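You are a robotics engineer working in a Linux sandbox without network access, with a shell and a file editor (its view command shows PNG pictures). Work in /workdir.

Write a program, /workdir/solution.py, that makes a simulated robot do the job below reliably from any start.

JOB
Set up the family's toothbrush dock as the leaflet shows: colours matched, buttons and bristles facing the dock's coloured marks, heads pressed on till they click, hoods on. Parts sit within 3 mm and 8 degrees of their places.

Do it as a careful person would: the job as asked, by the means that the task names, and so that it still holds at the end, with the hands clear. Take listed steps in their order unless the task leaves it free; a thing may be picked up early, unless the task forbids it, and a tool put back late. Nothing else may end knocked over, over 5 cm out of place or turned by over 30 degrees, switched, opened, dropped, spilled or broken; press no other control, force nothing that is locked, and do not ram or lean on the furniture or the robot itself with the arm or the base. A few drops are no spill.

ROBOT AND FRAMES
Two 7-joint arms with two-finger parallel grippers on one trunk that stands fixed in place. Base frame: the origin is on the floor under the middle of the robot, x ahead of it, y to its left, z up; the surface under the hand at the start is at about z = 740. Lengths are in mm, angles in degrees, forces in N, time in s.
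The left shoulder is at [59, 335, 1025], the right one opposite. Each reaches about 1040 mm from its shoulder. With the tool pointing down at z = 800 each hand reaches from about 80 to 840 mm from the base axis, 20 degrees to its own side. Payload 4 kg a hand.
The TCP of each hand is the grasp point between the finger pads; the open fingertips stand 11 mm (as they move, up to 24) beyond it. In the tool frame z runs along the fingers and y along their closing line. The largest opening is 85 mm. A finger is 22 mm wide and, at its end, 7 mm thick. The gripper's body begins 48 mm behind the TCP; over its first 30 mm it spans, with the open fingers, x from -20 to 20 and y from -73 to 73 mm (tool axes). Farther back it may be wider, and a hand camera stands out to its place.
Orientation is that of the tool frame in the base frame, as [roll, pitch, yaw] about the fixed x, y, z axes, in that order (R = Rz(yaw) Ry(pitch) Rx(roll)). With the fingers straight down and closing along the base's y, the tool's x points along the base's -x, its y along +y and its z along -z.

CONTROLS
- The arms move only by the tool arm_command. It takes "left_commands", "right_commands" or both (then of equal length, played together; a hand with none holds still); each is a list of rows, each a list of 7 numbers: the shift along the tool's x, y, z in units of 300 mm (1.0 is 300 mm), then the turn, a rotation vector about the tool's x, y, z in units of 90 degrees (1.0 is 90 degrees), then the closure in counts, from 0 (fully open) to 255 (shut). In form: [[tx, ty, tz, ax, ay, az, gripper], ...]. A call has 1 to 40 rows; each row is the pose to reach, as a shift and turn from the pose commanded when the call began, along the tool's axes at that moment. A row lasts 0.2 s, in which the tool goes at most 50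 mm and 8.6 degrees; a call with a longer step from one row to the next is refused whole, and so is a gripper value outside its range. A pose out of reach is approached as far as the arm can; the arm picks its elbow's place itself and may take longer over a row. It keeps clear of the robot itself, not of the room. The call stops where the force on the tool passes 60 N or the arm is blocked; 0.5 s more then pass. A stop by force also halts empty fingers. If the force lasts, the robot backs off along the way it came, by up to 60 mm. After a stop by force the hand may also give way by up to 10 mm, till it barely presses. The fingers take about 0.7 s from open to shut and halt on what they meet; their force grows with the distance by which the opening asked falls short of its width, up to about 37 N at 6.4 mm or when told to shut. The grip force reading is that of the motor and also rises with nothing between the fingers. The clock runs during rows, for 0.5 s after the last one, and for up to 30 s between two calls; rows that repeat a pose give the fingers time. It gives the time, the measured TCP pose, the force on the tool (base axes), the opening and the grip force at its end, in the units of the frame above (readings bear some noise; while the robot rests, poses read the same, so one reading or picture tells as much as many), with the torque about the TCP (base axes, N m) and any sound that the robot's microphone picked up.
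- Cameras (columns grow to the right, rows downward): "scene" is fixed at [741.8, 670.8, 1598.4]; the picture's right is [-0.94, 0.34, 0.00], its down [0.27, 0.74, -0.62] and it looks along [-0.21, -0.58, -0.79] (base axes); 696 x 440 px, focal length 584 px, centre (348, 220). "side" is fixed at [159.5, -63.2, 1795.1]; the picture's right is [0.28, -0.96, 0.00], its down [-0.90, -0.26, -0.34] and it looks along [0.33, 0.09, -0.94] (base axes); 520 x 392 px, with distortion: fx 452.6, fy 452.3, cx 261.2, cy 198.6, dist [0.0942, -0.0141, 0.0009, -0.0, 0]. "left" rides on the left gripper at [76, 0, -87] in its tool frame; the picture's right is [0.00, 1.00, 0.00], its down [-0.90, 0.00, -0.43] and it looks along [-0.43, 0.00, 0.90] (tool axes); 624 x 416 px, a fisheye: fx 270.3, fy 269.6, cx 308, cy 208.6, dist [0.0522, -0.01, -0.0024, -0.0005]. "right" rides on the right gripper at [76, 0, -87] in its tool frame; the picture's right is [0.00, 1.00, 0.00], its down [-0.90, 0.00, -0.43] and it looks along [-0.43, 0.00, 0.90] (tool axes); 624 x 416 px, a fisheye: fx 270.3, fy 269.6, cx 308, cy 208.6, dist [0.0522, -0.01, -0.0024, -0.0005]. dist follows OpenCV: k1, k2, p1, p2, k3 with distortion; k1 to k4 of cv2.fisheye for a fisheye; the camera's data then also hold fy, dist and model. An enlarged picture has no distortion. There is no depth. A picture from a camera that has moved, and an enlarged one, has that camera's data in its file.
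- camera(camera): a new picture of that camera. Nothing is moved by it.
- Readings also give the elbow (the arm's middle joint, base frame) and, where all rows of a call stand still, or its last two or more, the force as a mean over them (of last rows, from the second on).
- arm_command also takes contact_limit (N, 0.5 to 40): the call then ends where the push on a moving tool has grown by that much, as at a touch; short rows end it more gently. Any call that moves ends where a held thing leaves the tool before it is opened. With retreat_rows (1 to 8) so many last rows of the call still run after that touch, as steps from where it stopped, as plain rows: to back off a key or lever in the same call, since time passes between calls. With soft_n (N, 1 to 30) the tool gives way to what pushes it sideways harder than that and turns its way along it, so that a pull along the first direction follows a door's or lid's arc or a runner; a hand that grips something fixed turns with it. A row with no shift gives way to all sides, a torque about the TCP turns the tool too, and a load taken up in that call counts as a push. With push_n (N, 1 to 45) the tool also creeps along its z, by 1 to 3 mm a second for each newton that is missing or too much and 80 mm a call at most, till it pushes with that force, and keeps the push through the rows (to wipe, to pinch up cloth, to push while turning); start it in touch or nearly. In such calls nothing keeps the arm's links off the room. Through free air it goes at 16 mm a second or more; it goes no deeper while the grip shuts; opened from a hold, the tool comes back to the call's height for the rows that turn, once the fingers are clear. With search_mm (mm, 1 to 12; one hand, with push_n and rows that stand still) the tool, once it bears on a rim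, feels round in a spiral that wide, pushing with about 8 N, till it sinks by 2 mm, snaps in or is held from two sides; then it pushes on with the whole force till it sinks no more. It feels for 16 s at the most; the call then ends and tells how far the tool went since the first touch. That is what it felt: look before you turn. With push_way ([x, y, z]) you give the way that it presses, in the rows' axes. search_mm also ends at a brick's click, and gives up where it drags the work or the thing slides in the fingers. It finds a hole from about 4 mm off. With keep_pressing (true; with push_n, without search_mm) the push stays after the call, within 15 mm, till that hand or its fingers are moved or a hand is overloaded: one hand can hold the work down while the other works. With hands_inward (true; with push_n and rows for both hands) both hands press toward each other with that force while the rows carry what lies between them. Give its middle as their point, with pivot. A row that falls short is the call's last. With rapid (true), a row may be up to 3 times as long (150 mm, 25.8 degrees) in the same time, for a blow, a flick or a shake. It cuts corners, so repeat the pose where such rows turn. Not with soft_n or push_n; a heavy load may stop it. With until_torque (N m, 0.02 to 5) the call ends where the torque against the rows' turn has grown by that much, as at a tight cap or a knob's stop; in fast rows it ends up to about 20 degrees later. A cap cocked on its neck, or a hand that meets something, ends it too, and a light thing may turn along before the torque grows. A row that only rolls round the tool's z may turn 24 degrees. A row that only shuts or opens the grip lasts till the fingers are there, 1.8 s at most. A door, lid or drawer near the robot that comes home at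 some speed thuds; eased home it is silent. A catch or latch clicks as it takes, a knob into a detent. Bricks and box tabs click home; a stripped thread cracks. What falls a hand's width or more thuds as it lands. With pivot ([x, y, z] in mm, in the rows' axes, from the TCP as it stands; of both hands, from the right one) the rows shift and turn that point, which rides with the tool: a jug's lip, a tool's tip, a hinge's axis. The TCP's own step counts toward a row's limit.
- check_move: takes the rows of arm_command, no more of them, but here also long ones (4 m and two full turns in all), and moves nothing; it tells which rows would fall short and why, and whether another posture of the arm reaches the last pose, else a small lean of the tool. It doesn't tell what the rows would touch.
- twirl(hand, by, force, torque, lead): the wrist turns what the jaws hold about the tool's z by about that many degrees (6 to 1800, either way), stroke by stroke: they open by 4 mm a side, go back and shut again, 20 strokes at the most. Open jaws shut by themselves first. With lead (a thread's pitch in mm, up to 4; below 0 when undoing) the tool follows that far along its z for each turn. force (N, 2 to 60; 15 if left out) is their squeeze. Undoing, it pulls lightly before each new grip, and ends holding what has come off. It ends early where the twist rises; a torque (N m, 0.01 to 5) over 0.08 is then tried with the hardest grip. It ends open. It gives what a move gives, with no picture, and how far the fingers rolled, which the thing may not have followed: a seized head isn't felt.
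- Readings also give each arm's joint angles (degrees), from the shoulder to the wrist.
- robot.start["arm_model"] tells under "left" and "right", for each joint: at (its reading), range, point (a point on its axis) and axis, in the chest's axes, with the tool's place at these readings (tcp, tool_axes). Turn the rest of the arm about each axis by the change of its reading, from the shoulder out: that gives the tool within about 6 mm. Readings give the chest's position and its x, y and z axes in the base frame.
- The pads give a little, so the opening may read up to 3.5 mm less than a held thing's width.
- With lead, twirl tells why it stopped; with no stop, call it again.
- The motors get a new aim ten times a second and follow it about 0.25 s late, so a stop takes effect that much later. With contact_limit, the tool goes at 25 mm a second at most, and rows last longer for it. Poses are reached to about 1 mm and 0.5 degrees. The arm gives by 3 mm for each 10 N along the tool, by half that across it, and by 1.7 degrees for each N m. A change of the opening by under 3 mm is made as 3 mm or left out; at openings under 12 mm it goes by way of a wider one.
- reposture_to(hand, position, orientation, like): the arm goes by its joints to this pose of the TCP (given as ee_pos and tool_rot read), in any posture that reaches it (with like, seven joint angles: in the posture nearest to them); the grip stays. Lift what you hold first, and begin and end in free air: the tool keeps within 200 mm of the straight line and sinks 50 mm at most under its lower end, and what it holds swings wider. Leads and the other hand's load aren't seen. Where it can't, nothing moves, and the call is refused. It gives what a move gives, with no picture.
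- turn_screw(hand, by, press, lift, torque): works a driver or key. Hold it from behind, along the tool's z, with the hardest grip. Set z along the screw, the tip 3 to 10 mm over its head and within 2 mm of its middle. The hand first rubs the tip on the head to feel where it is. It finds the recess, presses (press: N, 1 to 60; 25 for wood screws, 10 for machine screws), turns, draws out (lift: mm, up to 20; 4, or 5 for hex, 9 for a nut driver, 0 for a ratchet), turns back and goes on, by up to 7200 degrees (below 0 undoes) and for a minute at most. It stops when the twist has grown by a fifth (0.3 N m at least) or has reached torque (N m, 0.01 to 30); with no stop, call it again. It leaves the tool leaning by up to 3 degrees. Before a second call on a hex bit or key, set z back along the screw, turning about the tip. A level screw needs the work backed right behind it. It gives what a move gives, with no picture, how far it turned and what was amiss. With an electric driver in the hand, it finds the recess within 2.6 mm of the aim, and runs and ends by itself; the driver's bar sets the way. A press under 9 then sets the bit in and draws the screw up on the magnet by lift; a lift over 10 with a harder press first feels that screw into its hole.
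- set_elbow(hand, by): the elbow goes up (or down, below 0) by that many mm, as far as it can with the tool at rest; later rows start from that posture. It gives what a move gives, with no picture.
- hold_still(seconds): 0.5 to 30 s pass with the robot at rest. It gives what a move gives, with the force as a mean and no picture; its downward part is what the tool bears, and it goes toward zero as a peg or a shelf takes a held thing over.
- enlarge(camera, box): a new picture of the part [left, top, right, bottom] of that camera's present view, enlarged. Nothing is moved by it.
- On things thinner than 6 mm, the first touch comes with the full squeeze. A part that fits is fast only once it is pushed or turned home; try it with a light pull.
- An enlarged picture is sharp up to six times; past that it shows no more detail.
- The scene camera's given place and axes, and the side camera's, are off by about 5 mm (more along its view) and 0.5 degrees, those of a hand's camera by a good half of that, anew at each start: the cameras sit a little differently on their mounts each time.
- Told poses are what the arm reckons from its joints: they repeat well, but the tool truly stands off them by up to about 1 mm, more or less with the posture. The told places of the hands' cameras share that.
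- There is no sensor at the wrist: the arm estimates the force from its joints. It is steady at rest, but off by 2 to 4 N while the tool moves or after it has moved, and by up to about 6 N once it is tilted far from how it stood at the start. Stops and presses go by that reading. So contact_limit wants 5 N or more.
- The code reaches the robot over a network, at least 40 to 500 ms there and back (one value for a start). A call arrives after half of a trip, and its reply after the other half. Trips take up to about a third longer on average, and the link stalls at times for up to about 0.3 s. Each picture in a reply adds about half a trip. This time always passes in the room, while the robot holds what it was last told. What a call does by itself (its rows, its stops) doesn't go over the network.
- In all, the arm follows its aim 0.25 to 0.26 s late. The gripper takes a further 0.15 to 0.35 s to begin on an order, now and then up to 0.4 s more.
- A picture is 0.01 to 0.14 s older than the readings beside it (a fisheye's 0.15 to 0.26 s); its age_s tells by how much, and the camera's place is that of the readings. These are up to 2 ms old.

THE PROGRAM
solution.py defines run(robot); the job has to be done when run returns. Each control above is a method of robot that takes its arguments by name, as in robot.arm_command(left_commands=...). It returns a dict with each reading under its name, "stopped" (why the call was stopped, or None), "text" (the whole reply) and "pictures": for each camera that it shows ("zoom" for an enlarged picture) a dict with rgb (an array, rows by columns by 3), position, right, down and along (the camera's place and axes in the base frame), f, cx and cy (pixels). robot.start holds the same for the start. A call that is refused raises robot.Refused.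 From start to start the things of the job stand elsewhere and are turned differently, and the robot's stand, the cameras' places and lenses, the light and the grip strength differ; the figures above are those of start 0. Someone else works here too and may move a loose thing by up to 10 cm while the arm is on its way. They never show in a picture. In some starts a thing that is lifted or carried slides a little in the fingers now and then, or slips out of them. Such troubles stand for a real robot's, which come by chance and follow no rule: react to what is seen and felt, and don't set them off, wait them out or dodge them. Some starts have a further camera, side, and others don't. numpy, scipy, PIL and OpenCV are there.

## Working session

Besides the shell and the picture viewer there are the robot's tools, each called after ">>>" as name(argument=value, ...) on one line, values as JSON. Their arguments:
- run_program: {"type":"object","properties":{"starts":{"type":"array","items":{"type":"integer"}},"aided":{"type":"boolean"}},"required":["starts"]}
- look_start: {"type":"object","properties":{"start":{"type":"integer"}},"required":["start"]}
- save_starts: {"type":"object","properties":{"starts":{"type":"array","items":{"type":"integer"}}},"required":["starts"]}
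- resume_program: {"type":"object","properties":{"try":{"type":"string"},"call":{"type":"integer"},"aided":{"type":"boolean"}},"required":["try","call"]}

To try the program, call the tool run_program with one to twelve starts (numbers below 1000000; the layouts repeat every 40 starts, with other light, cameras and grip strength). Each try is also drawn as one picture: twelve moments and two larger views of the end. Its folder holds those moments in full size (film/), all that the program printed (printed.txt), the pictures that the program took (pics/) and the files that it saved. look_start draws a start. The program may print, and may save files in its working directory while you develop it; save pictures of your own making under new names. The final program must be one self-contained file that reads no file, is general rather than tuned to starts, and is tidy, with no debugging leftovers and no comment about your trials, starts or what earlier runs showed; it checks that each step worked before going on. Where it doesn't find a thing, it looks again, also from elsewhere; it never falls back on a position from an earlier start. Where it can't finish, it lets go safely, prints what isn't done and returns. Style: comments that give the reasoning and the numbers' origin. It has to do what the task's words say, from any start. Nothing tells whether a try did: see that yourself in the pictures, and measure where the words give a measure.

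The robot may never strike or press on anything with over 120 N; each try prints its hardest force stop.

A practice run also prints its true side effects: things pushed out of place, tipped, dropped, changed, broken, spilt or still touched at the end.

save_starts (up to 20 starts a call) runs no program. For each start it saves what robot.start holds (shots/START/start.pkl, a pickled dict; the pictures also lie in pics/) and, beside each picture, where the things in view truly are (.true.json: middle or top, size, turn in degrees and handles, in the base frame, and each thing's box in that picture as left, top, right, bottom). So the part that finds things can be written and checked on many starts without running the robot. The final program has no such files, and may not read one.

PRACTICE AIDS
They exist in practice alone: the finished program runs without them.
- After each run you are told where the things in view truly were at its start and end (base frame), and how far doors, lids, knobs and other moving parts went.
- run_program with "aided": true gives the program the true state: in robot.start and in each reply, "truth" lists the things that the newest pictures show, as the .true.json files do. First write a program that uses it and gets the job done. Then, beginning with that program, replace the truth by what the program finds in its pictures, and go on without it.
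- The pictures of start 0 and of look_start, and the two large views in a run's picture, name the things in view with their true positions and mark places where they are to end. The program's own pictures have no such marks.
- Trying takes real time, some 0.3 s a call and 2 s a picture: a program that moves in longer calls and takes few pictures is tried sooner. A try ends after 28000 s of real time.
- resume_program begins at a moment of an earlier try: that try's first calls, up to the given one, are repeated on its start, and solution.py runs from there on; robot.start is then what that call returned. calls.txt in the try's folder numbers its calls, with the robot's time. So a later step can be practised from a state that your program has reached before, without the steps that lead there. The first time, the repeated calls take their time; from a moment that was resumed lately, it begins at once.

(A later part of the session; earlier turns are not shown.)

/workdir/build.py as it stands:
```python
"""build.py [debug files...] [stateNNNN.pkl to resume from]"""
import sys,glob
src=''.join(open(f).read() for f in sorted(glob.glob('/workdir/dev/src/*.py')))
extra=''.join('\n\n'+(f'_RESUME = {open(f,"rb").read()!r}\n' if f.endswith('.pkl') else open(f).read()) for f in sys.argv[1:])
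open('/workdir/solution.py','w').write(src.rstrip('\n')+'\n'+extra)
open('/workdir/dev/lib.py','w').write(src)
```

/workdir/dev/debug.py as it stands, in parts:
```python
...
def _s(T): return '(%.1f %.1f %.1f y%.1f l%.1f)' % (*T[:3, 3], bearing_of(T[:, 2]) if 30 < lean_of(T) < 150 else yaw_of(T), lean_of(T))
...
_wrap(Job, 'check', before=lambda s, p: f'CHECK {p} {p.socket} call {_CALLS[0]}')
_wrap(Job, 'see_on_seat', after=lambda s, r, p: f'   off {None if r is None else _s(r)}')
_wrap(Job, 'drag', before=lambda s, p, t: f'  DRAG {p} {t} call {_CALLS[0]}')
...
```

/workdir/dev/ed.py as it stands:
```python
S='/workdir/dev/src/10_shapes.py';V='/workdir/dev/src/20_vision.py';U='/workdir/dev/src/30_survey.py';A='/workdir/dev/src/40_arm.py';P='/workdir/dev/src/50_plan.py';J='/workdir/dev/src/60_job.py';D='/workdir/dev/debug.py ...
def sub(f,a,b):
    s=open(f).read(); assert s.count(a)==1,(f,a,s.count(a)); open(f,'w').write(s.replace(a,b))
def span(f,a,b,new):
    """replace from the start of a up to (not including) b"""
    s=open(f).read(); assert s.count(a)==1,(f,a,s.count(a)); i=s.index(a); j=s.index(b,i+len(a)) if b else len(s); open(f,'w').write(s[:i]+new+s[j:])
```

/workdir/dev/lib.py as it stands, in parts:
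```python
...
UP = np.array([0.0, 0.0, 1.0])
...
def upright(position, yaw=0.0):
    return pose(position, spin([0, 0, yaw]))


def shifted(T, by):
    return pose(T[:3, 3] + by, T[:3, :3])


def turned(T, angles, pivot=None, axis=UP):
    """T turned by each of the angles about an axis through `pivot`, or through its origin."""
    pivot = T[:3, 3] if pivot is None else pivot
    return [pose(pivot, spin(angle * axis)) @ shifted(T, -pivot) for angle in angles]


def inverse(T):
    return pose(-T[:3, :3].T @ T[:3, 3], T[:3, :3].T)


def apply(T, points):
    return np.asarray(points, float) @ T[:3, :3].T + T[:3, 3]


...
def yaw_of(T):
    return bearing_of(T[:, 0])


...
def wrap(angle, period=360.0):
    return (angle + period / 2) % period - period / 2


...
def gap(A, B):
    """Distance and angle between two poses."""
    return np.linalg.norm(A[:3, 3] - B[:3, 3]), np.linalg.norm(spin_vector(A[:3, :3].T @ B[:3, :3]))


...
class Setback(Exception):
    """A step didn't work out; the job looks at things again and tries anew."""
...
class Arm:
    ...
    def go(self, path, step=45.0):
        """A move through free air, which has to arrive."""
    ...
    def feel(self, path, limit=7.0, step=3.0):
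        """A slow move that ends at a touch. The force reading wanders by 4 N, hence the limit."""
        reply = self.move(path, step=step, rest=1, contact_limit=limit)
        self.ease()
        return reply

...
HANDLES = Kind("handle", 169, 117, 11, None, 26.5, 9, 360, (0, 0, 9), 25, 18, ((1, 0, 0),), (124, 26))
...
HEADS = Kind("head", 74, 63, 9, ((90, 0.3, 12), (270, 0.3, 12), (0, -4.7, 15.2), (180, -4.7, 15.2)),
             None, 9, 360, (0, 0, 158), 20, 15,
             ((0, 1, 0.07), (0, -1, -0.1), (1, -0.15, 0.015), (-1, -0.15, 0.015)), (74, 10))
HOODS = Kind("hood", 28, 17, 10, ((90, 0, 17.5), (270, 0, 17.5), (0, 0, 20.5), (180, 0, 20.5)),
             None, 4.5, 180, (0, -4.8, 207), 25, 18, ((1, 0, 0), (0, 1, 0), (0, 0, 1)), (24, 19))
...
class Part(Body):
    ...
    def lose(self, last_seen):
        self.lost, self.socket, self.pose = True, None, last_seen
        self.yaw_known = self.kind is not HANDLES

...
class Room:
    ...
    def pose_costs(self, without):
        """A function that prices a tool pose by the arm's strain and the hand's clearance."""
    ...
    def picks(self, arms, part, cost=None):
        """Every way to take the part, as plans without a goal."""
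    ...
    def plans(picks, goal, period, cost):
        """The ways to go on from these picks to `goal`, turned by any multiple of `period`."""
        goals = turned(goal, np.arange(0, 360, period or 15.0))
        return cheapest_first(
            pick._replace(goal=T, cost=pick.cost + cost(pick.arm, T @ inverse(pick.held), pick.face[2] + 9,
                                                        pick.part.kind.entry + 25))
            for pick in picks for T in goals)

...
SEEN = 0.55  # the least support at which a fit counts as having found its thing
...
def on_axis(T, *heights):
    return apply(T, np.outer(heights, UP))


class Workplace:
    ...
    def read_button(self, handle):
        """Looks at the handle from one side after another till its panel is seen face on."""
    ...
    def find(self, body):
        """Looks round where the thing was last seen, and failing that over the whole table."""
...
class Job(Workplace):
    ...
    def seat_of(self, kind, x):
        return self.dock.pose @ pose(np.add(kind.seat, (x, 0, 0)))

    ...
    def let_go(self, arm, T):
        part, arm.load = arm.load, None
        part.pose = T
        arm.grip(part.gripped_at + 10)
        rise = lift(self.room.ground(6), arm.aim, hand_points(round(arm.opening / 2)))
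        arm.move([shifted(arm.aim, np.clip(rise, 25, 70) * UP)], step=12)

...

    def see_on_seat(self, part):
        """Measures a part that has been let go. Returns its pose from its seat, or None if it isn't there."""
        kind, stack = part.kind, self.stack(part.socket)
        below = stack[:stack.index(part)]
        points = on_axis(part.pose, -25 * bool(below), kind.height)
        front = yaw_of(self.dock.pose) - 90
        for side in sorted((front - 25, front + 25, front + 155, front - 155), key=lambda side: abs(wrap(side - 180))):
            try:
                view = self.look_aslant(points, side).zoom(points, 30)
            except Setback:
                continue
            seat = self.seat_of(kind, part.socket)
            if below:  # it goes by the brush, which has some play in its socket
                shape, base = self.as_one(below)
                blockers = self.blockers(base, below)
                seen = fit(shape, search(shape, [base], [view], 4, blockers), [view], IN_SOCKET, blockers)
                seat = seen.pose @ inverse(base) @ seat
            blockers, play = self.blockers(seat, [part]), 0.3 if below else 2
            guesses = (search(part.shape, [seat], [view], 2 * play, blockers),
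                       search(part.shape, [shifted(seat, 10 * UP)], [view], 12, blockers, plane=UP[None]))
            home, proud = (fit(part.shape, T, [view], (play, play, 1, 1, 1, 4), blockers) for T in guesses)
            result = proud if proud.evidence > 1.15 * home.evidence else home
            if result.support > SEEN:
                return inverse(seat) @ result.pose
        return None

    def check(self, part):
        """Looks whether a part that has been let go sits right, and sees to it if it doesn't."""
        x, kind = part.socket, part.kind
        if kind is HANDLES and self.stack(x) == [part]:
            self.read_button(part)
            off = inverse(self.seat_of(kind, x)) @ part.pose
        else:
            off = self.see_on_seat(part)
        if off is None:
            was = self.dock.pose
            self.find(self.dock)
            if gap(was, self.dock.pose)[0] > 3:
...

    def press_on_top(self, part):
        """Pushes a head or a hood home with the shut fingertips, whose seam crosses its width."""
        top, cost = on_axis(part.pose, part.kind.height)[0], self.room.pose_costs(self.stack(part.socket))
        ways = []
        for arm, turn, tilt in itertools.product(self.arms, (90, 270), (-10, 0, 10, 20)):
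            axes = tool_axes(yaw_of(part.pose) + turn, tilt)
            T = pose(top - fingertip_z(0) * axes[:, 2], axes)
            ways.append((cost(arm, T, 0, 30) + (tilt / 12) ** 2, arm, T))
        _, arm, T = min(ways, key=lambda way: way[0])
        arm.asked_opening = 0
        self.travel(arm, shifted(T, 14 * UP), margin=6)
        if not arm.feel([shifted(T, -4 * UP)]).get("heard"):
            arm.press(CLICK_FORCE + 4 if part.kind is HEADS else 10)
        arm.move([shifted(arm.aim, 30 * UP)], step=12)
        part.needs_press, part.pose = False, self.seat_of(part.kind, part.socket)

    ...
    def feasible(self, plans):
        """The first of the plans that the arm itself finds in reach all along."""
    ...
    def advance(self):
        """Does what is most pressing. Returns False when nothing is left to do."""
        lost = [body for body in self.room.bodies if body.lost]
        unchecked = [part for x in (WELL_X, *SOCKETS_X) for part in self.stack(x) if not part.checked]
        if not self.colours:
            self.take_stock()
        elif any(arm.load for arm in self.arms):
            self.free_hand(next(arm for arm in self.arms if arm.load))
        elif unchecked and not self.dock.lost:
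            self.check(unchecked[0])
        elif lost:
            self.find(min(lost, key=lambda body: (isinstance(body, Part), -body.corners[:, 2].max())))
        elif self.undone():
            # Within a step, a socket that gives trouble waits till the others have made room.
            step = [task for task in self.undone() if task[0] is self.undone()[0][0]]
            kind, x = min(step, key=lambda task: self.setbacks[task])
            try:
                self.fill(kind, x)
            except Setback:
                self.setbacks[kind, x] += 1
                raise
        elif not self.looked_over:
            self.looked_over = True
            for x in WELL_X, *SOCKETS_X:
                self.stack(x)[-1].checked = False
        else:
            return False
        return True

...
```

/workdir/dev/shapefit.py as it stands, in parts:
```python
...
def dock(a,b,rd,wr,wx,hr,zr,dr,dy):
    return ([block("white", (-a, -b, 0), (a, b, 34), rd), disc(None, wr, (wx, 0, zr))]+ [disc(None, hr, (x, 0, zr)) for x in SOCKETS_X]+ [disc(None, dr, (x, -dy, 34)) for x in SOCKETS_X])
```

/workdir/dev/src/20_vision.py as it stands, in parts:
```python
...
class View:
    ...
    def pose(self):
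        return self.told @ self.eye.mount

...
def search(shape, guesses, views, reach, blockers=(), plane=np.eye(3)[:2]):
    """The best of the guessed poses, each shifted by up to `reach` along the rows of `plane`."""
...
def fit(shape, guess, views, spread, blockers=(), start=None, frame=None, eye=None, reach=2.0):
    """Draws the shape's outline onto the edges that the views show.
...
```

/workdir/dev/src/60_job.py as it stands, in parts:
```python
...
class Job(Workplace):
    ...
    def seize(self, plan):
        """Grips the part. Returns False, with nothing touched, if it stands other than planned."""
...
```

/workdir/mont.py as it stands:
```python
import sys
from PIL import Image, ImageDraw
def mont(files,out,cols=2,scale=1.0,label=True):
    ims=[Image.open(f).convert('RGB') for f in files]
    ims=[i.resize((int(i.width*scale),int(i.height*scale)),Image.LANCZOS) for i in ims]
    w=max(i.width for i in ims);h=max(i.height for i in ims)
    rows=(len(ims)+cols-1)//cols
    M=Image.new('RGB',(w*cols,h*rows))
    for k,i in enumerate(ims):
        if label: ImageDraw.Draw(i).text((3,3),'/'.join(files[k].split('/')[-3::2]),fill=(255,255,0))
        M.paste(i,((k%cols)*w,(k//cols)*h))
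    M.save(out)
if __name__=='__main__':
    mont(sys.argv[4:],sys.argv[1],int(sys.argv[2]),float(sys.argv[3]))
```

```bash
cd /workdir && python3 - <<'E'
import sys; sys.path.insert(0,'dev')
from ed import *
sub(J,'''                seat = seen.pose @ inverse(base) @ seat
            blockers, play = self.blockers(seat, [part]), 0.3 if below else 2
            guesses = (search(part.shape, [seat], [view], 2 * play, blockers),
                       search(part.shape, [shifted(seat, 10 * UP)], [view], 12, blockers, plane=UP[None]))
            home, proud = (fit(part.shape, T, [view], (play, play, 1, 1, 1, 4), blockers) for T in guesses)
            result = proud if proud.evidence > 1.15 * home.evidence else home
            if result.support > SEEN:
                return inverse(seat) @ result.pose
''','''                seat = pose(apply(seen.pose @ inverse(base), seat[:3, 3]), seat[:3, :3])
            blockers, play = self.blockers(seat, [part]), 0.3 if below else 2
            turns = turned(seat, np.arange(-48, 49, 6) if kind.faces else [0])
            guesses = (search(part.shape, turns, [view], 2 * play, blockers),
                       search(part.shape, [shifted(seat, 10 * UP)], [view], 12, blockers, plane=UP[None]))
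            home, proud = (fit(part.shape, T, [view], (play, play, 1, 1, 1, 4), blockers) for T in guesses)
            result = proud if proud.evidence > 1.15 * home.evidence else home
            if result.support > SEEN:
                return inverse(self.seat_of(kind, part.socket)) @ result.pose, result.pose[2, 3] - seat[2, 3]
''')
span(J,'''    def see_on_seat(self, part):''','''        kind, stack = part.kind, self.stack(part.socket)''','''    def see_on_seat(self, part):
        """Measures a part that has been let go. Returns how far it stands proud, or None if it isn't there."""
''')
sub(J,'''                return inverse(self.seat_of(kind, part.socket)) @ result.pose, result.pose[2, 3] - seat[2, 3]
''','''                part.pose = upright(result.pose[:3, 3], yaw_of(result.pose))
                return result.pose[2, 3] - seat[2, 3]
''')
span(J,'''        x, kind = part.socket, part.kind
        if kind is HANDLES and''','''    def press_on_top''','''        x, kind, stack = part.socket, part.kind, self.stack(part.socket)
        if kind is HANDLES:
            with self.staying(part), contextlib.suppress(Setback):
                self.read_button(part)
        proud = self.see_on_seat(part)
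        if proud is None:
            was = self.dock.pose
            self.find(self.dock)
            if gap(was, self.dock.pose)[0] > 3:
                return
            for other in stack:
                other.checked = False
            for other in stack[stack.index(part):]:
                other.lose(other.pose)
            raise Setback(f"the {part} isn't in its place any more")
        # The limits are those of the task less the error in measuring. A part that is all the way
        # down is centred by its seat.
        off = inverse(self.seat_of(kind, x)) @ part.pose
        if proud > 2.5 or np.hypot(*off[:2, 3]) > 5 or part.needs_press:
            if kind in (HEADS, HOODS):  # drawing these off could pull the whole brush out
                self.press_on_top(part)
            elif stack[-1] is part:
                part.socket = None
            raise Setback(f"the {part} didn't sit right")
        twist = wrap(yaw_of(off), kind.period) if kind.period else 0
        if abs(twist) > (6 if self.looked_over else kind.twist) + self.turns[part]:
            self.turns[part] += 1
            self.turn_in_place(part, -twist)
        else:
            part.checked = True

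    @contextlib.contextmanager
    def staying(self, part):
        """One poor picture is no reason to think that a part has left its seat."""
        x, was = part.socket, part.pose
        try:
            yield
        finally:
            if part.lost:
                part.lost, part.socket, part.pose = False, x, was

    def turn_in_place(self, part, angle):
        """Grips a part that sits in its seat and turns it about the brush's axis."""
        stack = self.stack(part.socket)
        pivot, cost = on_axis(stack[0].pose, 160)[0], self.room.pose_costs(stack[:stack.index(part) + 1])
        plan = self.feasible(self.room.plans(self.room.picks(self.arms, part, cost),
                                             turned(part.pose, [angle], pivot)[0], 360, cost))
        if not plan:
            raise Setback(f"the {part} is out of the fingers' reach")
        with self.staying(part):
            if self.seize(plan):
                plan.arm.feel(turned(plan.arm.aim, (angle / 2, angle), pivot))
                self.let_go(plan.arm, plan.goal)
        stack[-1].checked = False  # what sits on it may have turned along

''')
sub(J,'''                self.stack(x)[-1].checked = False
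''','''                self.stack(x)[0].checked = self.stack(x)[-1].checked = False
''')
sub(D,"f'   off {None if r is None else _s(r)}')","f'   off {None if r is None else round(r, 1)} {_s(inverse(s.seat_of(p.kind, p.socket)) @ p.pose)}')")
E
sed -n 1,315p dev/src/20_vision.py | sed -n 95,315p
```

```text
        key = "slopes", round(blur * 2)
        if key not in self.memo:
            image = np.sqrt(self.smooth(key[1] / 2) + 20)  # evens out light and shade
            both = [cv2.Sobel(image, cv2.CV_32F, *way) / 8 for way in ((1, 0), (0, 1))]
            grain = np.median(np.linalg.norm(np.dstack(both)[::4, ::4], axis=2)) + 0.02 / blur
            self.memo[key] = [g / grain for g in both]
        return self.memo[key]

    def likeness(self, paint):
        """How much each pixel looks like that paint, or like the "table", from 0 to 1."""
        if paint not in self.memo:
            image = self.smooth(np.clip(self.focal[0] / 700, 0.6, 2.5))
            tint = tint_of(image) - np.float32(self.eye.table_tint)
            if paint == "table":
                like = np.exp(-0.5 * (tint ** 2).sum(-1) / 0.1 ** 2)
            else:
                # Blur mixes a small thing with the table, so any tint on the way to the paint counts.
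                full = np.linalg.norm(TINTS[paint])
                along = np.maximum(tint @ np.float32(unit(np.array(TINTS[paint]))), 0)
                aside = ((tint ** 2).sum(-1) - along ** 2) / (0.035 + 0.18 * along) ** 2
                like = np.interp(along / full, (0.15, 0.6, 1.5, 2.1), (0, 1, 1, 0)) * np.exp(-0.5 * aside)
            self.memo[paint] = np.float32(like * np.clip(image.max(-1) / 15 - 1, 0, 1))  # black has no tint
        return self.memo[paint]

    def shade(self):
        """Log brightness in green against the surroundings."""
        if "shade" not in self.memo:
            green = np.ascontiguousarray(self.rgb[..., 1])
            self.memo["shade"] = np.log((green + np.float32(4)) / (cv2.medianBlur(green, 61) + np.float32(4)))
        return self.memo["shade"]

    def open_pixels(self):
        """1 where the picture shows the room, 0 on the fingers and at a fisheye's dim rim."""
        if "open" not in self.memo:
            mask = np.zeros(self.rgb.shape[:2], np.uint8)
            radius = 1.1 * self.focal[0] if self.bend is not None else 2000
            cv2.circle(mask, np.int32(self.centre), int(radius), 1, -1)
            for shape, T in self.blockers:
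                for piece in solids(shape):
                    corners = np.int32(np.clip(self.pixels(apply(T, piece.skin)), -3000, 3000))
                    cv2.fillConvexPoly(mask, cv2.convexHull(corners), 0)
            self.memo["open"] = np.float32(cv2.erode(mask, np.ones((9, 9), np.uint8)))
        return self.memo["open"]


class Outline:
    """The points of a shape's outline that a view shows, with their outward normals there."""

    def __init__(self, shape, T, view, blockers=(), count=260):
        seen_from = inverse(view.pose) @ T
        eye = inverse(seen_from)[:3, 3]
        loops = []
        for piece in shape:
            corners = apply(seen_from, piece.corners)
            shows = piece.facing is None or piece.facing @ unit(eye - piece.corners.mean(0)) > 0.12
            if shows and corners[:, 2].min() > 5:
                flat = np.float32(corners[:, :2] / corners[:, 2:])
                order = cv2.convexHull(flat, returnPoints=False)[:, 0]
                order = np.append(order, order[0])
                run = np.append(0, np.cumsum(np.linalg.norm(np.diff(flat[order], axis=0), axis=1)))
                loops.append((piece, piece.corners[order], run))
        length = min(sum(run[-1] for *_, run in loops), 2000 / view.focal[0])  # what a picture holds
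        spacing = max(length / count, 1.5 / view.focal[0])
        points, ways, paints = [np.zeros((0, 3))], [np.zeros((0, 3))], []
        for piece, corners, run in loops:
            at = np.arange(spacing / 2, run[-1], spacing)
            side = np.searchsorted(run, at) - 1
            way = corners[side + 1] - corners[side]
            on = corners[side] + way * ((at - run[side]) / np.diff(run)[side])[:, None]
            keep = np.ones(len(on), bool)
            for other in solids(shape)[piece.facing is not None:]:  # marks lie on the first piece
                if other is not piece:
                    # Where pieces of one paint overlap there is no edge, whichever is in front.
                    limit = np.inf if other.paint == piece.paint else 0.999
                    keep &= other.entry(eye, on, -0.05) >= limit
            points.append(on[keep])
            ways.append(unit(way[keep]))
            paints += [piece.paint] * keep.sum()
        points, ways = np.vstack(points), np.vstack(ways)
        pixels = view.pixels(apply(T, points))
        along = unit(view.pixels(apply(T, points + 0.1 * ways)) - pixels)
        keep = view.covers(pixels) & ~view.hidden(apply(T, points), blockers)
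        self.points, self.pixels = points[keep], pixels[keep]
        self.normals = np.stack([along[keep, 1], -along[keep, 0]], axis=1)
        self.paints = np.array(paints, object)[keep]
        self.scale = view.scale(apply(T, self.points.mean(0)) if keep.any() else T[:3, 3])
        self.pitch = spacing * view.focal[0] / self.scale  # mm from one point to the next

    def edges(self, view, reach):
        """For each point: how far out (pixels) the best edge within `reach` lies, and its merit."""
        steps = np.linspace(-reach, reach, 25)
        places = self.pixels[:, None] + steps[:, None] * self.normals[:, None]
        dx, dy = (sample(g, places) for g in view.slopes(np.clip(reach / 6, 1, 4)))
        nx, ny = self.normals[:, 0, None, None], self.normals[:, 1, None, None]
        across, along = (np.linalg.norm(g, axis=2) for g in (dx * nx + dy * ny, dy * nx - dx * ny))
        before, here, after = across[:, :-2], across[:, 1:-1], across[:, 2:]
        strength = np.maximum(here - 1.5 * along[:, 1:-1] - 1, 0) * (here > before) * (here >= after)
        merit = strength / (strength + 3)
        best = np.argmax(np.sqrt(strength) * merit * np.exp(-(steps[1:-1] / reach) ** 2), axis=1)
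        a, b, c, merit = (v[np.arange(len(best)), best] for v in (before, here, after, merit))
        between_steps = np.clip(0.5 * (c - a) / np.maximum(2 * b - a - c, 1e-6), -0.5, 0.5)
        return steps[best + 1] + between_steps * (steps[1] - steps[0]), merit

    def scores(self, view, shifts, coarse):
        """The merit of this outline for each row of pixel shifts, from edges and from paint."""
        places = self.pixels + shifts
        blur = np.clip(0.7 * coarse * self.scale, 1, 6)
        dx, dy = (sample(g, places) for g in view.slopes(blur))
        nx, ny = self.normals[:, :1], self.normals[:, 1:]
        across, along = (np.linalg.norm(g, axis=2) for g in (dx * nx + dy * ny, dy * nx - dx * ny))
        strength = np.maximum(across - 1.5 * along - 1, 0)
        total = strength / (strength + 8)
        for paint in set(self.paints) & set(TINTS):
            mine = self.paints == paint
            step = self.normals[mine] * 1.5 * blur
            inner, outer = (sample(view.likeness(paint), places[:, mine] + s) for s in (-step, step))
            total[:, mine] += 0.5 * (inner - outer)
        return total.sum(axis=1)


def nudge(change):
    return pose(change[:3], spin(change[3:]))


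def search(shape, guesses, views, reach, blockers=(), plane=np.eye(3)[:2]):
    """The best of the guessed poses, each shifted by up to `reach` along the rows of `plane`."""
    step = max(reach / 20, 0.4)
    grid = np.array(list(itertools.product(np.arange(-reach, reach + step / 2, step), repeat=len(plane))))
    best_score, best = -np.inf, None
    for T in guesses:
        score = -1e-6 * np.abs(grid).sum(axis=1)  # where nothing shows, the guess stands
        for view in views:
            line = Outline(shape, T, view, blockers, count=120)
            if len(line.points):
                points = apply(T, line.points)
                rates = np.array([view.pixels(points + way) - line.pixels for way in plane])
                merits = line.scores(view, np.einsum("ga,anp->gnp", grid, rates), step)
                score += line.pitch * (merits - 0.15 * len(points))  # 0.15 a point comes by chance
        if score.max() > best_score:
            best_score, best = score.max(), shifted(T, grid[score.argmax()] @ plane)
    return best


class Fit(collections.namedtuple("Fit", "pose support length")):
    """`support` is the share of the outline's visible `length` that lies on edges."""

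    @property
    def evidence(self):
        """For comparing poses that show more or less of a thing. A wrong pose has a support near 0.4."""
        return self.length * (self.support - 0.4)


def likeliest(fits):
    return max(fits, key=lambda result: result.evidence)


def fit(shape, guess, views, spread, blockers=(), start=None, frame=None, eye=None, reach=2.0):
    """Draws the shape's outline onto the edges that the views show.

    The pose is expected within `spread` (three shifts, three turns) of `guess`, along and about the
    axes of `frame`. With `eye`, that camera's mount is fitted as well.
    """
    frame = guess if frame is None else frame
    local = inverse(frame) @ guess
    spread = np.array([*spread, *([2.0] * 3 + [0.4] * 3 if eye else [])], float)
    change = np.zeros(len(spread))
    if start is not None:
        first = inverse(frame) @ start @ inverse(local)
        change[:6] = [*first[:3, 3], *spin_vector(first[:3, :3])]

    def placed(values):
        if eye:
            eye.mount = nudge(values[6:])
        return frame @ nudge(values[:6]) @ local

    for band in reach, 0.7 * reach, 0.5 * reach, 0.8, 0.6, 0.5:
        rates, misses, weights, limits, length = [], [], [], [], 0.0
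        for view in views:
            line = Outline(shape, placed(change), view, blockers)
            if len(line.points) < 12:
                continue
            window = max(band * line.scale, 2.5)
            miss, merit = line.edges(view, window)
            moves = [view.pixels(apply(placed(change + 0.01 * way), line.points)) - line.pixels
                     for way in np.eye(len(change))]
            rates.append(np.einsum("knp,np->nk", np.array(moves), line.normals) / 0.01)
            misses.append(miss)
            # Neighbouring points err alike, so a view counts as 25 readings good to 0.1 mm.
            weights.append(merit * 25 / len(miss) / max(0.1 * line.scale, 0.4) ** 2)
            limits.append(np.stack([np.full(len(miss), window), merit], axis=1))
            length += line.pitch * len(miss)
        if not rates:
            return Fit(placed(change), 0.0, 0.0)
        rates, misses, weights = np.vstack(rates), np.hstack(misses), np.hstack(weights)
        window, merit = np.vstack(limits).T
        step = np.zeros(len(change))
        for tight in 1.5, 1.0, 0.7, 0.6:
            trust = weights * np.maximum(1 - ((misses - rates @ step) / (tight * window)) ** 2, 0) ** 2
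            step = np.linalg.solve(rates.T @ (rates * trust[:, None]) + np.diag(spread ** -2),
                                   rates.T @ (trust * misses) - change / spread ** 2)
        change += step
    return Fit(placed(change), np.mean((np.abs(misses - rates @ step) < 0.6 * window) & (merit > 0.4)), length)


def panel_yaw(colour, T, view, blockers):
    """The yaw of the handle at T from its white panel, or None if the view doesn't show it."""
    turns = np.arange(0, 360, 3.0)
    outward = np.array([spin([0, 0, a]) @ FRONT for a in turns])

    def painted(heights):
        points = apply(T, 13.7 * outward[:, None] + np.outer(heights, UP)).reshape(-1, 3)
        like = sample(view.likeness(colour), view.pixels(points))
        return np.where(view.hidden(points, blockers), 0.5, like).reshape(len(turns), -1).mean(axis=1)

    # A highlight runs the whole length of the body, while the panel has paint above and below it.
    bare = painted([55, 60, 65, 115, 119]) - painted([73, 79, 84, 90, 94, 107])
    towards = unit((apply(inverse(T), view.pose[:3, 3]) * (1, 1, 0)))
    score = ndimage.uniform_filter1d(bare * (outward @ towards > 0.2), 13, mode="wrap")  # 39 degrees wide
    return turns[score.argmax()] if score.max() > 0.35 else None
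```

```bash
cd /workdir && python3 - <<'E'
import sys; sys.path.insert(0,'dev')
from ed import *
sub(J,"part.pose = upright(result.pose[:3, 3], yaw_of(result.pose))\n                return","part.pose = upright(result.pose[:3, 3], yaw_of(result.pose if kind.faces else part.pose))\n                return")
sub(J,'''        if kind is HANDLES:
            with self.staying(part), contextlib.suppress(Setback):
                self.read_button(part)
        proud = self.see_on_seat(part)
''','''        proud = self.see_on_seat(part)
''')
sub(J,'''        off = inverse(self.seat_of(kind, x)) @ part.pose
        if proud > 2.5''','''        if kind is HANDLES:
            with self.staying(part):
                self.read_button(part)
        off = inverse(self.seat_of(kind, x)) @ part.pose
        if proud > 2.5''')
E
python3 build.py dev/debug.py runs/017_start4/state1047.pkl; python3 -m pyflakes dev/lib.py
```

```text
python3.13: No module named pyflakes
```

>>> resume_program(try="017_start4", call=1049, aided=true)

```text
start 4: the program ran to its end; ended at 2489 s after 349 calls; force stops 0; side effects: none; picture: runs/020_start4/film.png
truly, at the start (base frame, mm): toothbrush dock middle [607.0, 118.0, 757.0], turned -89.0 degrees; rinsing beaker middle [742.0, 115.0, 780.0], turned 44.0 degrees; teal toothbrush handle middle [682.0, 335.0, 825.0], turned -91.0 degrees; teal collar ring middle [388.0, -77.0, 744.0], turned -152.0 degrees; bristle hood middle [522.0, 77.0, 754.0], turned 18.0 degrees; pink toothbrush handle middle [635.0, 443.0, 825.0], turned -147.0 degrees; pink collar ring middle [405.0, 210.0, 744.0], turned -67.0 degrees; bristle hood middle [693.0, -58.0, 754.0], turned 172.0 degrees; yellow toothbrush handle middle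 [473.0, 267.0, 825.0], turned -43.0 degrees; yellow collar ring middle [475.0, -22.0, 744.0], turned 15.0 degrees; bristle hood middle [655.0, -161.0, 754.0], turned -19.0 degrees; red toothbrush handle middle [570.0, 350.0, 825.0], turned -112.0 degrees; red collar ring middle [530.0, 141.0, 744.0], turned 39.0 degrees; bristle hood middle [601.0, -171.0, 754.0], turned 34.0 degrees; toothbrush head middle [518.0, -148.0, 793.0], turned -104.0 degrees; toothbrush head middle [506.0, -196.0, 793.0], turned -104.0 degrees
truly, at the end (base frame, mm): toothbrush dock middle [607.0, 118.0, 757.0], turned -89.0 degrees; rinsing beaker middle [608.0, 1.0, 802.0], turned -15.0 degrees; teal toothbrush handle middle [605.0, 253.0, 833.0], turned -84.0 degrees; teal collar ring middle [606.0, 253.0, 893.0], turned -107.0 degrees; bristle hood middle [550.0, 147.0, 750.0], turned 168.0 degrees; pink toothbrush handle middle [606.0, 193.0, 833.0], turned -85.0 degrees; pink collar ring middle [606.0, 193.0, 893.0], turned 141.0 degrees; bristle hood middle [474.0, 223.0, 754.0], turned -90.0 degrees; yellow toothbrush handle middle [607.0, 133.0, 833.0], turned -87.0 degrees; yellow collar ring middle [606.0, 133.0, 893.0], turned -117.0 degrees; bristle hood middle [621.0, 223.0, 788.0], turned -89.0 degrees; red toothbrush handle middle [607.0, 73.0, 833.0], turned -89.0 degrees; bristle hood middle [603.0, 74.0, 961.0], turned 89.0 degrees; toothbrush head middle [603.0, 193.0, 935.0], turned -88.0 degrees; toothbrush head middle [603.0, 253.0, 935.0], turned -90.0 degrees; toothbrush head middle [604.0, 133.0, 935.0], turned -77.0 degrees
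Setback: a head has turned.
Setback: the head isn't where it was.
Setback: the head isn't where it was.
Setback: the head isn't where it was.
Setback: the head isn't where it was.
Setback: the hood won't go on.
Setback: the hood won't go on.
Setback: a head has turned.
Setback: the head isn't where it was.
Setback: the head isn't where it was.
Not done: yellow's hood, pink's hood, teal's hood.
Placed, but not seen to sit right: head.
```

```bash
cd /workdir && ./sm 020_start4; grep -E "off |TURN" runs/020_start4/log.txt | cut -c1-100
```

```text
== 020_start4
 SETDOWN (737 249 740 y-77.5 l0) #9
!! a head has turned #54
 SETDOWN (476 0 740 y-90 l0.1) #54
 TURN head -15 by -13.7 #65
!! the head isn't where it was #69
 TURN head -15 by -12.6 #72
!! the head isn't where it was #76
 TURN head -15 by -12.3 #79
!! the head isn't where it was #83
 TURN head -15 by -12.4 #86
!! the head isn't where it was #90
!! the hood won't go on #171
 SETDOWN (473.2 222 740.1 y-90.4 l0.9) #171
!! the hood won't go on #254
 SETDOWN (598.9 375 740 y-90.1 l0.2) #254
!! SLID hood by [0.1 1.2 2.6] tool [-0.2 -0. -2.9] t178 #315
!! a head has turned #324
 SETDOWN (473 222 740.1 y-90 l0.1) #324
 TURN head -15 by -12.5 #335
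!! the head isn't where it was #339
 TURN head -15 by -12.4 #342
!! the head isn't where it was #346
END calls 347
END calls 347 real 521
      #37 l comes_off (598.6 133.7 1023.2 az-1 t14) e[-0.3  0.4  0.3] w17.6 F[-0.8 -0.1 -1.1] J[  3 
    fit11 comes_off (606.7 133.4 750.6 y-89.3 l0.0)>(608.0 133.5 750.1 y-90.5 l0.7) s=0.71 e=43
    fit12 comes_off (608.7 132.6 767.6 y-89.3 l0.0)>(607.8 133.1 767.5 y-91.7 l0.6) s=0.39 e=-1
      #48 l comes_off (597.5 133.7 1022.6 az2 t14) e[-1.1  0.6 -0.3] w17.6 F[-1.4 -0.5  0. ] J[  4  
    fit16 comes_off (606.7 133.4 750.6 y-89.3 l0.0)>(606.5 133.4 750.0 y-92.2 l0.1) s=0.69 e=39
    fit17 comes_off (608.7 133.8 767.6 y-89.3 l0.0)>(606.8 133.4 767.4 y-89.7 l0.9) s=0.32 e=-11
   off 0.5 (-0.4 -1.1 1.0 y13.7 l0.0)
  TURN head -15.0 by -13.7 call 65
   off 0.5 (-0.3 -0.9 0.8 y12.6 l0.0)
  TURN head -15.0 by -12.6 call 72
   off 0.4 (-0.4 -0.8 0.8 y12.3 l0.0)
  TURN head -15.0 by -12.3 call 79
   off 0.4 (-0.3 -1.3 1.0 y12.4 l0.0)
  TURN head -15.0 by -12.4 call 86
   off -0.1 (-0.4 -1.0 0.3 y-2.2 l0.0)
      #114 l comes_off (599.5 199.5 1023.3 az-88 t24) e[-0.6 -0.5  0. ] w20.5 F[-0.6 -0.6 -2.2] J[-3
    fit46 comes_off (605.4 192.9 749.9 y-89.3 l0.0)>(605.1 192.2 749.8 y-91.6 l0.4) s=0.74 e=33
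    fit47 comes_off (604.2 191.3 766.9 y-89.3 l0.0)>(605.7 192.6 766.6 y-88.7 l0.8) s=0.51 e=10
      #125 l comes_off (600.7 200.6 1023.7 az-86 t24) e[-0.2  0.6  0.5] w20.5 F[ 1.   0.5 -1.4] J[-3
    fit51 comes_off (605.8 193.3 749.9 y-89.3 l0.0)>(605.5 192.9 750.2 y-88.4 l0.1) s=0.80 e=39
    fit52 comes_off (604.6 191.7 766.9 y-89.3 l0.0)>(605.7 192.9 766.0 y-88.6 l0.7) s=0.61 e=21
      #136 l comes_off (600.2 199.4 1022.8 az-86 t24) e[-0.4  0.5 -0.8] w20.5 F[-0.3 -0.5 -1.5] J[-3
    fit56 comes_off (605.4 192.9 749.9 y-89.3 l0.0)>(605.4 192.8 750.1 y-87.7 l0.1) s=0.83 e=39
    fit57 comes_off (604.2 191.3 766.9 y-89.3 l0.0)>(604.1 190.9 766.8 y-89.8 l0.5) s=0.50 e=9
      #147 l comes_off (601.2 202.2 1022.8 az-87 t24) e[ 0.3  0.6 -0.2] w20.5 F[ 0.5  0.1 -1. ] J[-3
    fit61 comes_off (605.4 192.9 749.9 y-89.3 l0.0)>(605.3 192.6 750.2 y-91.7 l0.2) s=0.74 e=34
    fit62 comes_off (604.6 191.7 766.9 y-89.3 l0.0)>(605.5 192.5 766.1 y-91.5 l0.6) s=0.54 e=15
      #158 l comes_off (603.1 201.3 1023.1 az-87 t24) e[-0.6  0.7  0. ] w20.5 F[-0.2 -0.9 -1.3] J[-2
    fit66 comes_off (605.4 192.9 749.9 y-89.3 l0.0)>(605.5 192.3 750.3 y-91.4 l0.3) s=0.80 e=41
    fit67 comes_off (604.6 191.3 766.9 y-89.3 l0.0)>(605.6 192.2 766.1 y-89.9 l0.5) s=0.61 e=21
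      #169 l comes_off (601.1 200.5 1023.1 az-89 t24) e[-0.5  0.3  0. ] w20.5 F[ 0.7  0.1 -0.6] J[-2
    fit71 comes_off (605.8 193.3 749.9 y-89.3 l0.0)>(605.9 193.2 750.2 y-89.9 l0.1) s=0.77 e=35
    fit72 comes_off (605.0 192.1 766.9 y-89.3 l0.0)>(605.9 193.2 765.9 y-88.4 l0.7) s=0.59 e=19
      #197 l comes_off (599.5 259.1 1023.1 az-89 t20) e[-0.5  0.5  0.1] w20.5 F[ 0.1 -0.6 -1.8] J[-3
    fit81 comes_off (605.2 252.8 750.4 y-89.3 l0.0)>(605.3 252.6 749.9 y-89.7 l0.1) s=0.83 e=49
    fit82 comes_off (603.6 250.4 767.4 y-89.3 l0.0)>(605.2 252.2 767.0 y-87.9 l0.8) s=0.54 e=15
      #208 l comes_off (598.8 259.5 1023.6 az-89 t21) e[-0.3  0.5  0.5] w20.5 F[-0.1  0.  -1.9] J[-3
    fit86 comes_off (605.2 252.8 750.4 y-89.3 l0.0)>(605.4 252.8 749.7 y-90.5 l0.1) s=0.82 e=45
    fit87 comes_off (603.6 250.8 767.4 y-89.3 l0.0)>(603.3 250.1 767.5 y-89.3 l0.7) s=0.45 e=6
      #219 l comes_off (599.7 258.0 1023.5 az-90 t20) e[0.  0.7 0.1] w20.5 F[-0.1 -0.3 -0.4] J[-33  
    fit91 comes_off (605.2 252.8 750.4 y-89.3 l0.0)>(605.6 252.8 749.7 y-89.9 l0.2) s=0.83 e=48
    fit92 comes_off (604.0 250.8 767.4 y-89.3 l0.0)>(605.2 252.2 767.0 y-87.7 l0.9) s=0.54 e=16
      #230 l comes_off (599.3 260.1 1023.0 az-90 t20) e[-0.3  0.3 -0.5] w20.5 F[ 0.1 -0.3 -1.9] J[-3
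    fit96 comes_off (605.2 252.8 750.4 y-89.3 l0.0)>(605.4 252.8 749.8 y-89.9 l0.2) s=0.80 e=45
    fit97 comes_off (603.6 250.8 767.4 y-89.3 l0.0)>(604.5 251.6 767.2 y-90.4 l0.2) s=0.46 e=6
      #241 l comes_off (600.5 259.2 1022.8 az-90 t20) e[-0.4  0.5 -0.3] w20.5 F[ 0.3  0.3 -1.6] J[-3
    fit101 comes_off (605.2 252.8 750.4 y-89.3 l0.0)>(605.3 252.6 749.9 y-89.6 l0.1) s=0.87 e=52
    fit102 comes_off (603.6 250.8 767.4 y-89.3 l0.0)>(603.3 249.9 767.6 y-90.3 l0.7) s=0.44 e=4
      #252 l comes_off (597.8 258.9 1022.9 az-90 t20) e[-0.3 -0.2 -0.3] w20.5 F[ 0.  -0.9 -1.2] J[-3
    fit106 comes_off (604.8 252.8 750.4 y-89.3 l0.0)>(605.2 252.8 749.9 y-91.3 l0.2) s=0.84 e=49
    fit107 comes_off (603.2 250.4 767.4 y-89.3 l0.0)>(604.7 252.0 767.1 y-87.9 l0.8) s=0.54 e=15
      #285 l comes_off (603.2 139.7 1016.9 az-92 t20) e[ 0.1  0.4 -0.3] w20.5 F[ 0.7 -1.3 -1.7] J[-1
    fit118 comes_off (606.3 132.6 750.6 y-91.6 l0.0)>(606.7 133.0 750.6 y-85.5 l0.2) s=0.57 e=20
    fit119 comes_off (605.9 131.0 767.6 y-91.6 l0.0)>(606.2 132.4 767.3 y-91.2 l0.6) s=0.41 e=2
      #296 l comes_off (602.9 138.9 1016.8 az-90 t20) e[-0.5  0.   0. ] w20.5 F[ 0.3 -0.6 -1.3] J[-1
    fit123 comes_off (606.7 132.6 750.6 y-91.6 l0.0)>(606.7 132.7 750.5 y-88.0 l0.0) s=0.67 e=32
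    fit124 comes_off (606.3 131.0 767.6 y-91.6 l0.0)>(606.6 132.5 767.3 y-91.7 l0.6) s=0.45 e=6
      #307 l comes_off (602.7 138.4 1017.2 az-88 t19) e[-0.5 -0.1  0. ] w20.5 F[-0.1  0.6 -2.2] J[-1
    fit128 comes_off (606.7 132.6 750.6 y-91.6 l0.0)>(606.6 132.8 750.5 y-88.3 l0.0) s=0.70 e=38
    fit129 comes_off (605.5 130.6 767.6 y-91.6 l0.0)>(606.4 132.4 767.3 y-89.7 l0.7) s=0.43 e=4
      #318 l comes_off (602.3 141.6 1015.7 az-94 t19) e[-0.8  1.  -0.1] w20.5 F[-0.1 -0.7 -1.4] J[-1
    fit133 comes_off (606.3 132.6 750.6 y-91.6 l0.0)>(605.4 131.9 750.3 y-82.6 l0.6) s=0.69 e=36
    fit134 comes_off (605.1 131.0 767.6 y-91.6 l0.0)>(605.6 131.7 767.4 y-92.9 l0.3) s=0.40 e=-0
   off 0.5 (0.1 -0.7 1.0 y12.5 l0.0)
  TURN head -15.0 by -12.5 call 335
   off 0.3 (-0.6 -1.0 0.8 y12.4 l0.0)
  TURN head -15.0 by -12.4 call 342
```

```bash
cd /workdir && f=runs/020_start4/log.txt; sed -n '1,32p' $f | cut -c1-150; grep -A4 -m1 "TURN" $f | cut -c1-170
```

```text
FILL hood -15.0 call 0 real 1
        truth dock [607 118 757] y-89 t0; rinsing beaker [608   1 802] y-15 t0; teal handle [605 253 833] y-84 t0; teal ring [605 253 893] y-107 t0; b
  TAKE hood (705.3 236.9 748.5 y106.9 l89.6) left face [ 0.   0.  20.5] tilt -30 spare 16 cost 5.3 goal (737.0 249.0 740.0 y-77.5 l0.0)
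      #3 l seize (712.2 217.7 829.8 az107 t-30) e[0.8 0.8 0.1] w36.7 F[-0.1  0.4 -0.6] J[ -16   58  -27   67   -8   50 -100]
    fit1 measure (705.3 236.9 748.5 y106.9 l89.6)>(705.2 237.4 748.9 y106.7 l89.9) s=1.00 e=67
      #5 l seize (698.3 260.0 794.1 az107 t-30) e[ 0.  -0.2  0.4] w36.7 F[ 0.6 -0.3 -0.3] J[-20  60 -27  71  -9  47 -94]
      #6 l seize (698.2 260.1 768.6 az107 t-30) e[-0.1 -0.1 -0.1] w36.7 F[-0.3  0.6  0.3] J[-20  62 -27  71  -9  45 -92]
    fit2 measure (704.8 238.2 748.9 y106.7 l89.9)>(705.2 237.0 748.5 y107.0 l91.0) s=0.96 e=113
        truth bristle hood [701 250 749] y18 t90
      #8 l grip (698.2 260.1 768.9 az107 t-30) e w20.5 F[-0.2  0.8  0.4] J[-20  62 -27  71  -9  45 -92]
      #9 l take (698.2 260.3 782.3 az107 t-30) e[ 0.   0.2 -0.4] w20.5 F[-0.1  0.6 -1.1] J[-20  61 -27  71  -9  46 -93]
  SETDOWN (737.0 249.0 740.0 y-77.5 l0.0) call 9
        truth bristle hood [702 250 762] y22 t90
      #12 l set_down (732.2 268.9 793.5 az-78 t61) e[-0.5  0.  -0.3] w20.5 F[ 0.3  0.2 -0.3] J[-40  97 -86  54  32  64  84]
        truth bristle hood [737 249 784] y-78 t179
    fit3 measure_load (736.3 248.8 770.2 y-77.6 l0.1)>(736.6 248.0 770.2 y-77.9 l4.5) s=0.88 e=27
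    fit4 measure_load (736.3 248.8 770.2 y-77.6 l0.1)>(736.5 248.4 770.5 y-78.0 l0.9) s=0.97 e=33
      #14 l set_down (732.1 269.5 774.2 az-77 t60) e[-0.3  0.6  0.5] w20.5 F[-0.2 -0.6  0.1] J[-40  98 -85  54  32  63  84]
      #15 l set_down (732.9 269.0 763.7 az-77 t60) e[0.5 0.1 2. ] w20.5 F[-0.8  0.8  3.1] J[-40  99 -85  53  32  63  85]
      #16 l set_down (732.9 269.0 763.7 az-77 t60) e[0. 0. 0.] w20.5 F[-0.1  0.7  0.4] J[-40  99 -84  53  32  62  85]
      #17 l grip (732.9 269.0 763.7 az-77 t60) e w30.8 F[-0.3  0.8 -0.3] J[-40  99 -84  53  32  62  85]
      #18 l let_go (732.8 268.8 795.9 az-77 t60) e[-0.1 -0.2  0.1] w30.8 F[ 0.  -0.8 -2.2] J[-40  97 -86  54  33  63  82]
FILL hood -15.0 call 18 real 29
  TAKE hood (737.0 249.0 740.0 y-77.5 l0.0) left face [90.   0.  17.5] tilt 10 spare 16 cost 0.2 goal (601.4 133.1 947.8 y-89.3 l0.0)
      #21 l seize (719.4 245.2 818.1 az13 t10) e[-0.1  0.1 -0.1] w33.7 F[-0.6  0.9 -1.2] J[ -3  57 -27  64  32  56 -40]
    fit5 measure (737.7 249.0 740.0 y-77.5 l0.0)>(737.7 249.1 740.4 y-77.8 l0.0) s=0.98 e=47
    fit6 measure (737.7 249.0 740.0 y12.5 l0.0)>(737.9 247.7 739.6 y12.2 l0.0) s=0.44 e=3
      #23 l seize (735.1 248.4 798.9 az12 t10) e[ 0.2 -0.2  0.3] w33.7 F[-1.7 -0.4  0.5] J[ -3  60 -27  60  32  57 -38]
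      #24 l seize (735.0 248.6 772.9 az12 t10) e[ 0.1  0.  -0.7] w33.7 F[-1.4 -0.6  0.6] J[ -2  62 -26  61  33  54 -39]
    fit7 measure (737.7 249.1 740.4 y-77.8 l0.0)>(737.8 249.1 740.3 y-77.8 l0.0) s=0.98 e=99
        truth bristle hood [738 249 754] y-78 t180
      #26 l grip (735.3 248.4 773.4 az12 t10) e w17.6 F[-1.5 -0.7  0.5] J[ -2  62 -26  61  33  54 -39]
  TURN head -15.0 by -13.7 call 65
  TAKE head (605.1 133.6 899.8 y-75.7 l0.0) left face [90.   0.3 12. ] tilt 20 spare 16 cost 0.0 goal (605.5 133.6 899.8 y-89.3 l0.0)
      #68 l seize (556.1 121.2 1026.3 az14 t20) e[0.6 0.3 0.5] w27.5 F[-1.1  0.   0.8] J[ 21  23 -14  85  23  60 -57]
    fit24 measure (596.0 124.5 899.8 y-95.7 l0.0)>(596.4 123.8 899.8 y-92.4 l0.0) s=0.28 e=-7
!! SETBACK the head isn't where it was call 69
```

```bash
cd /workdir && r=runs/020_start4; python3 mont.py /tmp/m.png 3 1.0 $r/f001_0.jpg $r/f005_0.jpg $r/f007_1.jpg $r/f024_0.jpg runs/017_start4/f219_0.jpg runs/017_start4/f221_1.jpg; cat dev/fl.py dev/dbg.py dev/st.py
```

```text
"""load the fits of a run"""
from dbg import *
import os
def load(run):
    run=glob.glob(f'/workdir/runs/{run}*')[0] if not os.path.isdir(run) else run
    pics={}
    for j in glob.glob(run+'/pics/*.json'):
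        if 'true' in j: continue
        p=json.load(open(j)); pics[tuple(np.round(list(p['position'])+[p['f'],p['cx'],p['cy']],2))]=j.replace('.json','.png')
    mk=lambda s:[Piece(*p) for p in s]
    out=[None]; f=open(run+'/fits.pkl','rb')
    while True:
        try: out.append(pickle.load(f))
        except EOFError: break
    def get(i):
        d=dict(out[i]); d['shape']=mk(d['shape']); d['blockers']=[(mk(s),T) for s,T in d['blockers']]; vs=[]
        for v in d['views']:
            e=Eye(); e.mount=v['mount']; e.table_tint=v['tint']
            vs.append(View(loadpic(pics[tuple(np.round(v['n'],2))]),e,[(mk(s),T) for s,T in v['blockers']]))
        d['views']=vs; return d
    get.raw=out
    return get
import sys; sys.path.insert(0,'/workdir/dev')
from lib import *
import json,pickle,time,glob
np.set_printoptions(precision=2,suppress=True,linewidth=200)
def loadpic(f):
    p=json.load(open(f.replace('.png','.json'))); p['rgb']=cv2.imread(f)[...,::-1].copy(); return p
def draw(view,items,blockers=(),crop=False,size=None,label=None):
    im=view.rgb.copy(); allp=[]
    k=1
    lines=[Outline(s,T,view,blockers,count=200) for s,T in items]
    pts=np.vstack([l.pixels for l in lines]); off=np.zeros(2)
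    if crop and len(pts):
        c=(pts.min(0)+pts.max(0))/2; h=np.ptp(pts,axis=0).max()*0.6+8; off=c-h; k=(size or 400)/(2*h)
        im=cv2.warpAffine(im,np.float32([[k,0,-off[0]*k],[0,k,-off[1]*k]]),(size or 400,size or 400),flags=cv2.INTER_CUBIC)
    elif size:
        k=size/max(im.shape[:2]); im=cv2.warpAffine(cv2.GaussianBlur(im,(0,0),0.6),np.float32([[k,0,0],[0,k,0]]),(size,size))
    for l in lines:
        if not len(l.points): continue
        w=max(0.5*l.scale,2.5); m,q=l.edges(view,w)
        for p,mm,qq in zip(l.pixels,m,q):
            cv2.circle(im,tuple(np.int32(np.round((p-off)*k*16))),12,(0,255,0) if qq>0.4 and abs(mm)<0.6*w else (255,0,0),-1,cv2.LINE_AA,4)
    if label: cv2.putText(im,label,(3,13),0,0.42,(255,255,0),1,cv2.LINE_AA)
    return im
def sheet(ims,cols,out='/tmp/m.png'):
    h=max(i.shape[0] for i in ims); w=max(i.shape[1] for i in ims); n=-(-len(ims)//cols)
    S=np.zeros((n*h,cols*w,3),np.uint8)
    for k,i in enumerate(ims): S[k//cols*h:k//cols*h+i.shape[0],k%cols*w:k%cols*w+i.shape[1]]=i
    cv2.imwrite(out,S[...,::-1])
def show(T): return '(%.2f %.2f %.2f yaw %.1f lean %.1f)'%(*T[:3,3],yaw_of(T),lean_of(T))
"""offline job from a run's state"""
from dbg import *
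import types
def fake(run,n):
    run=glob.glob(f'/workdir/runs/{run}*')[0]
    f=max(s for s in glob.glob(run+'/state*.pkl') if int(s[-8:-4])<=n); d=pickle.load(open(f,'rb'))
    st=pickle.load(open(glob.glob('/workdir/shots/*/start.pkl')[0],'rb'))
    s=Job(types.SimpleNamespace(start=st,Refused=KeyError))
    for a, v in zip(s.arms, d['arms']): a.eye.mount, a.eye.table_tint, a.shift, a.commanded, a.asked_opening = v
    s.room.set_table(np.unpackbits(d['table'])[:GRID[..., 0].size].reshape(GRID.shape[:2]) > 0); s.colours = d['colours']
    s.dock, s.rack, s.leaflet = [Body(nm, sh, v[0]) for nm, sh, v in zip(('dock','rack','leaflet'),(DOCK, RACK, LEAFLET), d['fixed'])]
    s.parts = []
    for k, c, T, more in d['parts']:
        s.parts.append(Part(STEPS[k], c, T)); vars(s.parts[-1]).update(more)
    s.room.bodies = [s.dock, s.leaflet, s.rack, *s.parts]; s.run=run
    return s
def wide(s,name):
    p=loadpic(f'{s.run}/pics/{name}.png'); arm=s.arms['left' in name]
    return View(p,arm.eye,[(finger_shape(85)+HAND_BODY[:1],told_pose(p)@inverse(CAMERA))])
def chart_im(c,box=(330,900,-550,550),k=3):
    i0,i1,j0,j1=[int(v) for v in ((box[0]-200)/3,(box[1]-200)/3,(box[2]+750)/3,(box[3]+750)/3)]
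    c=np.asarray(c,np.float32)[i0:i1,j0:j1][::-1,::-1]
    if c.ndim==2: c=np.dstack([c]*3)
    return cv2.resize(np.uint8(np.clip(c,0,1)*255),None,fx=k,fy=k,interpolation=cv2.INTER_NEAREST)
```

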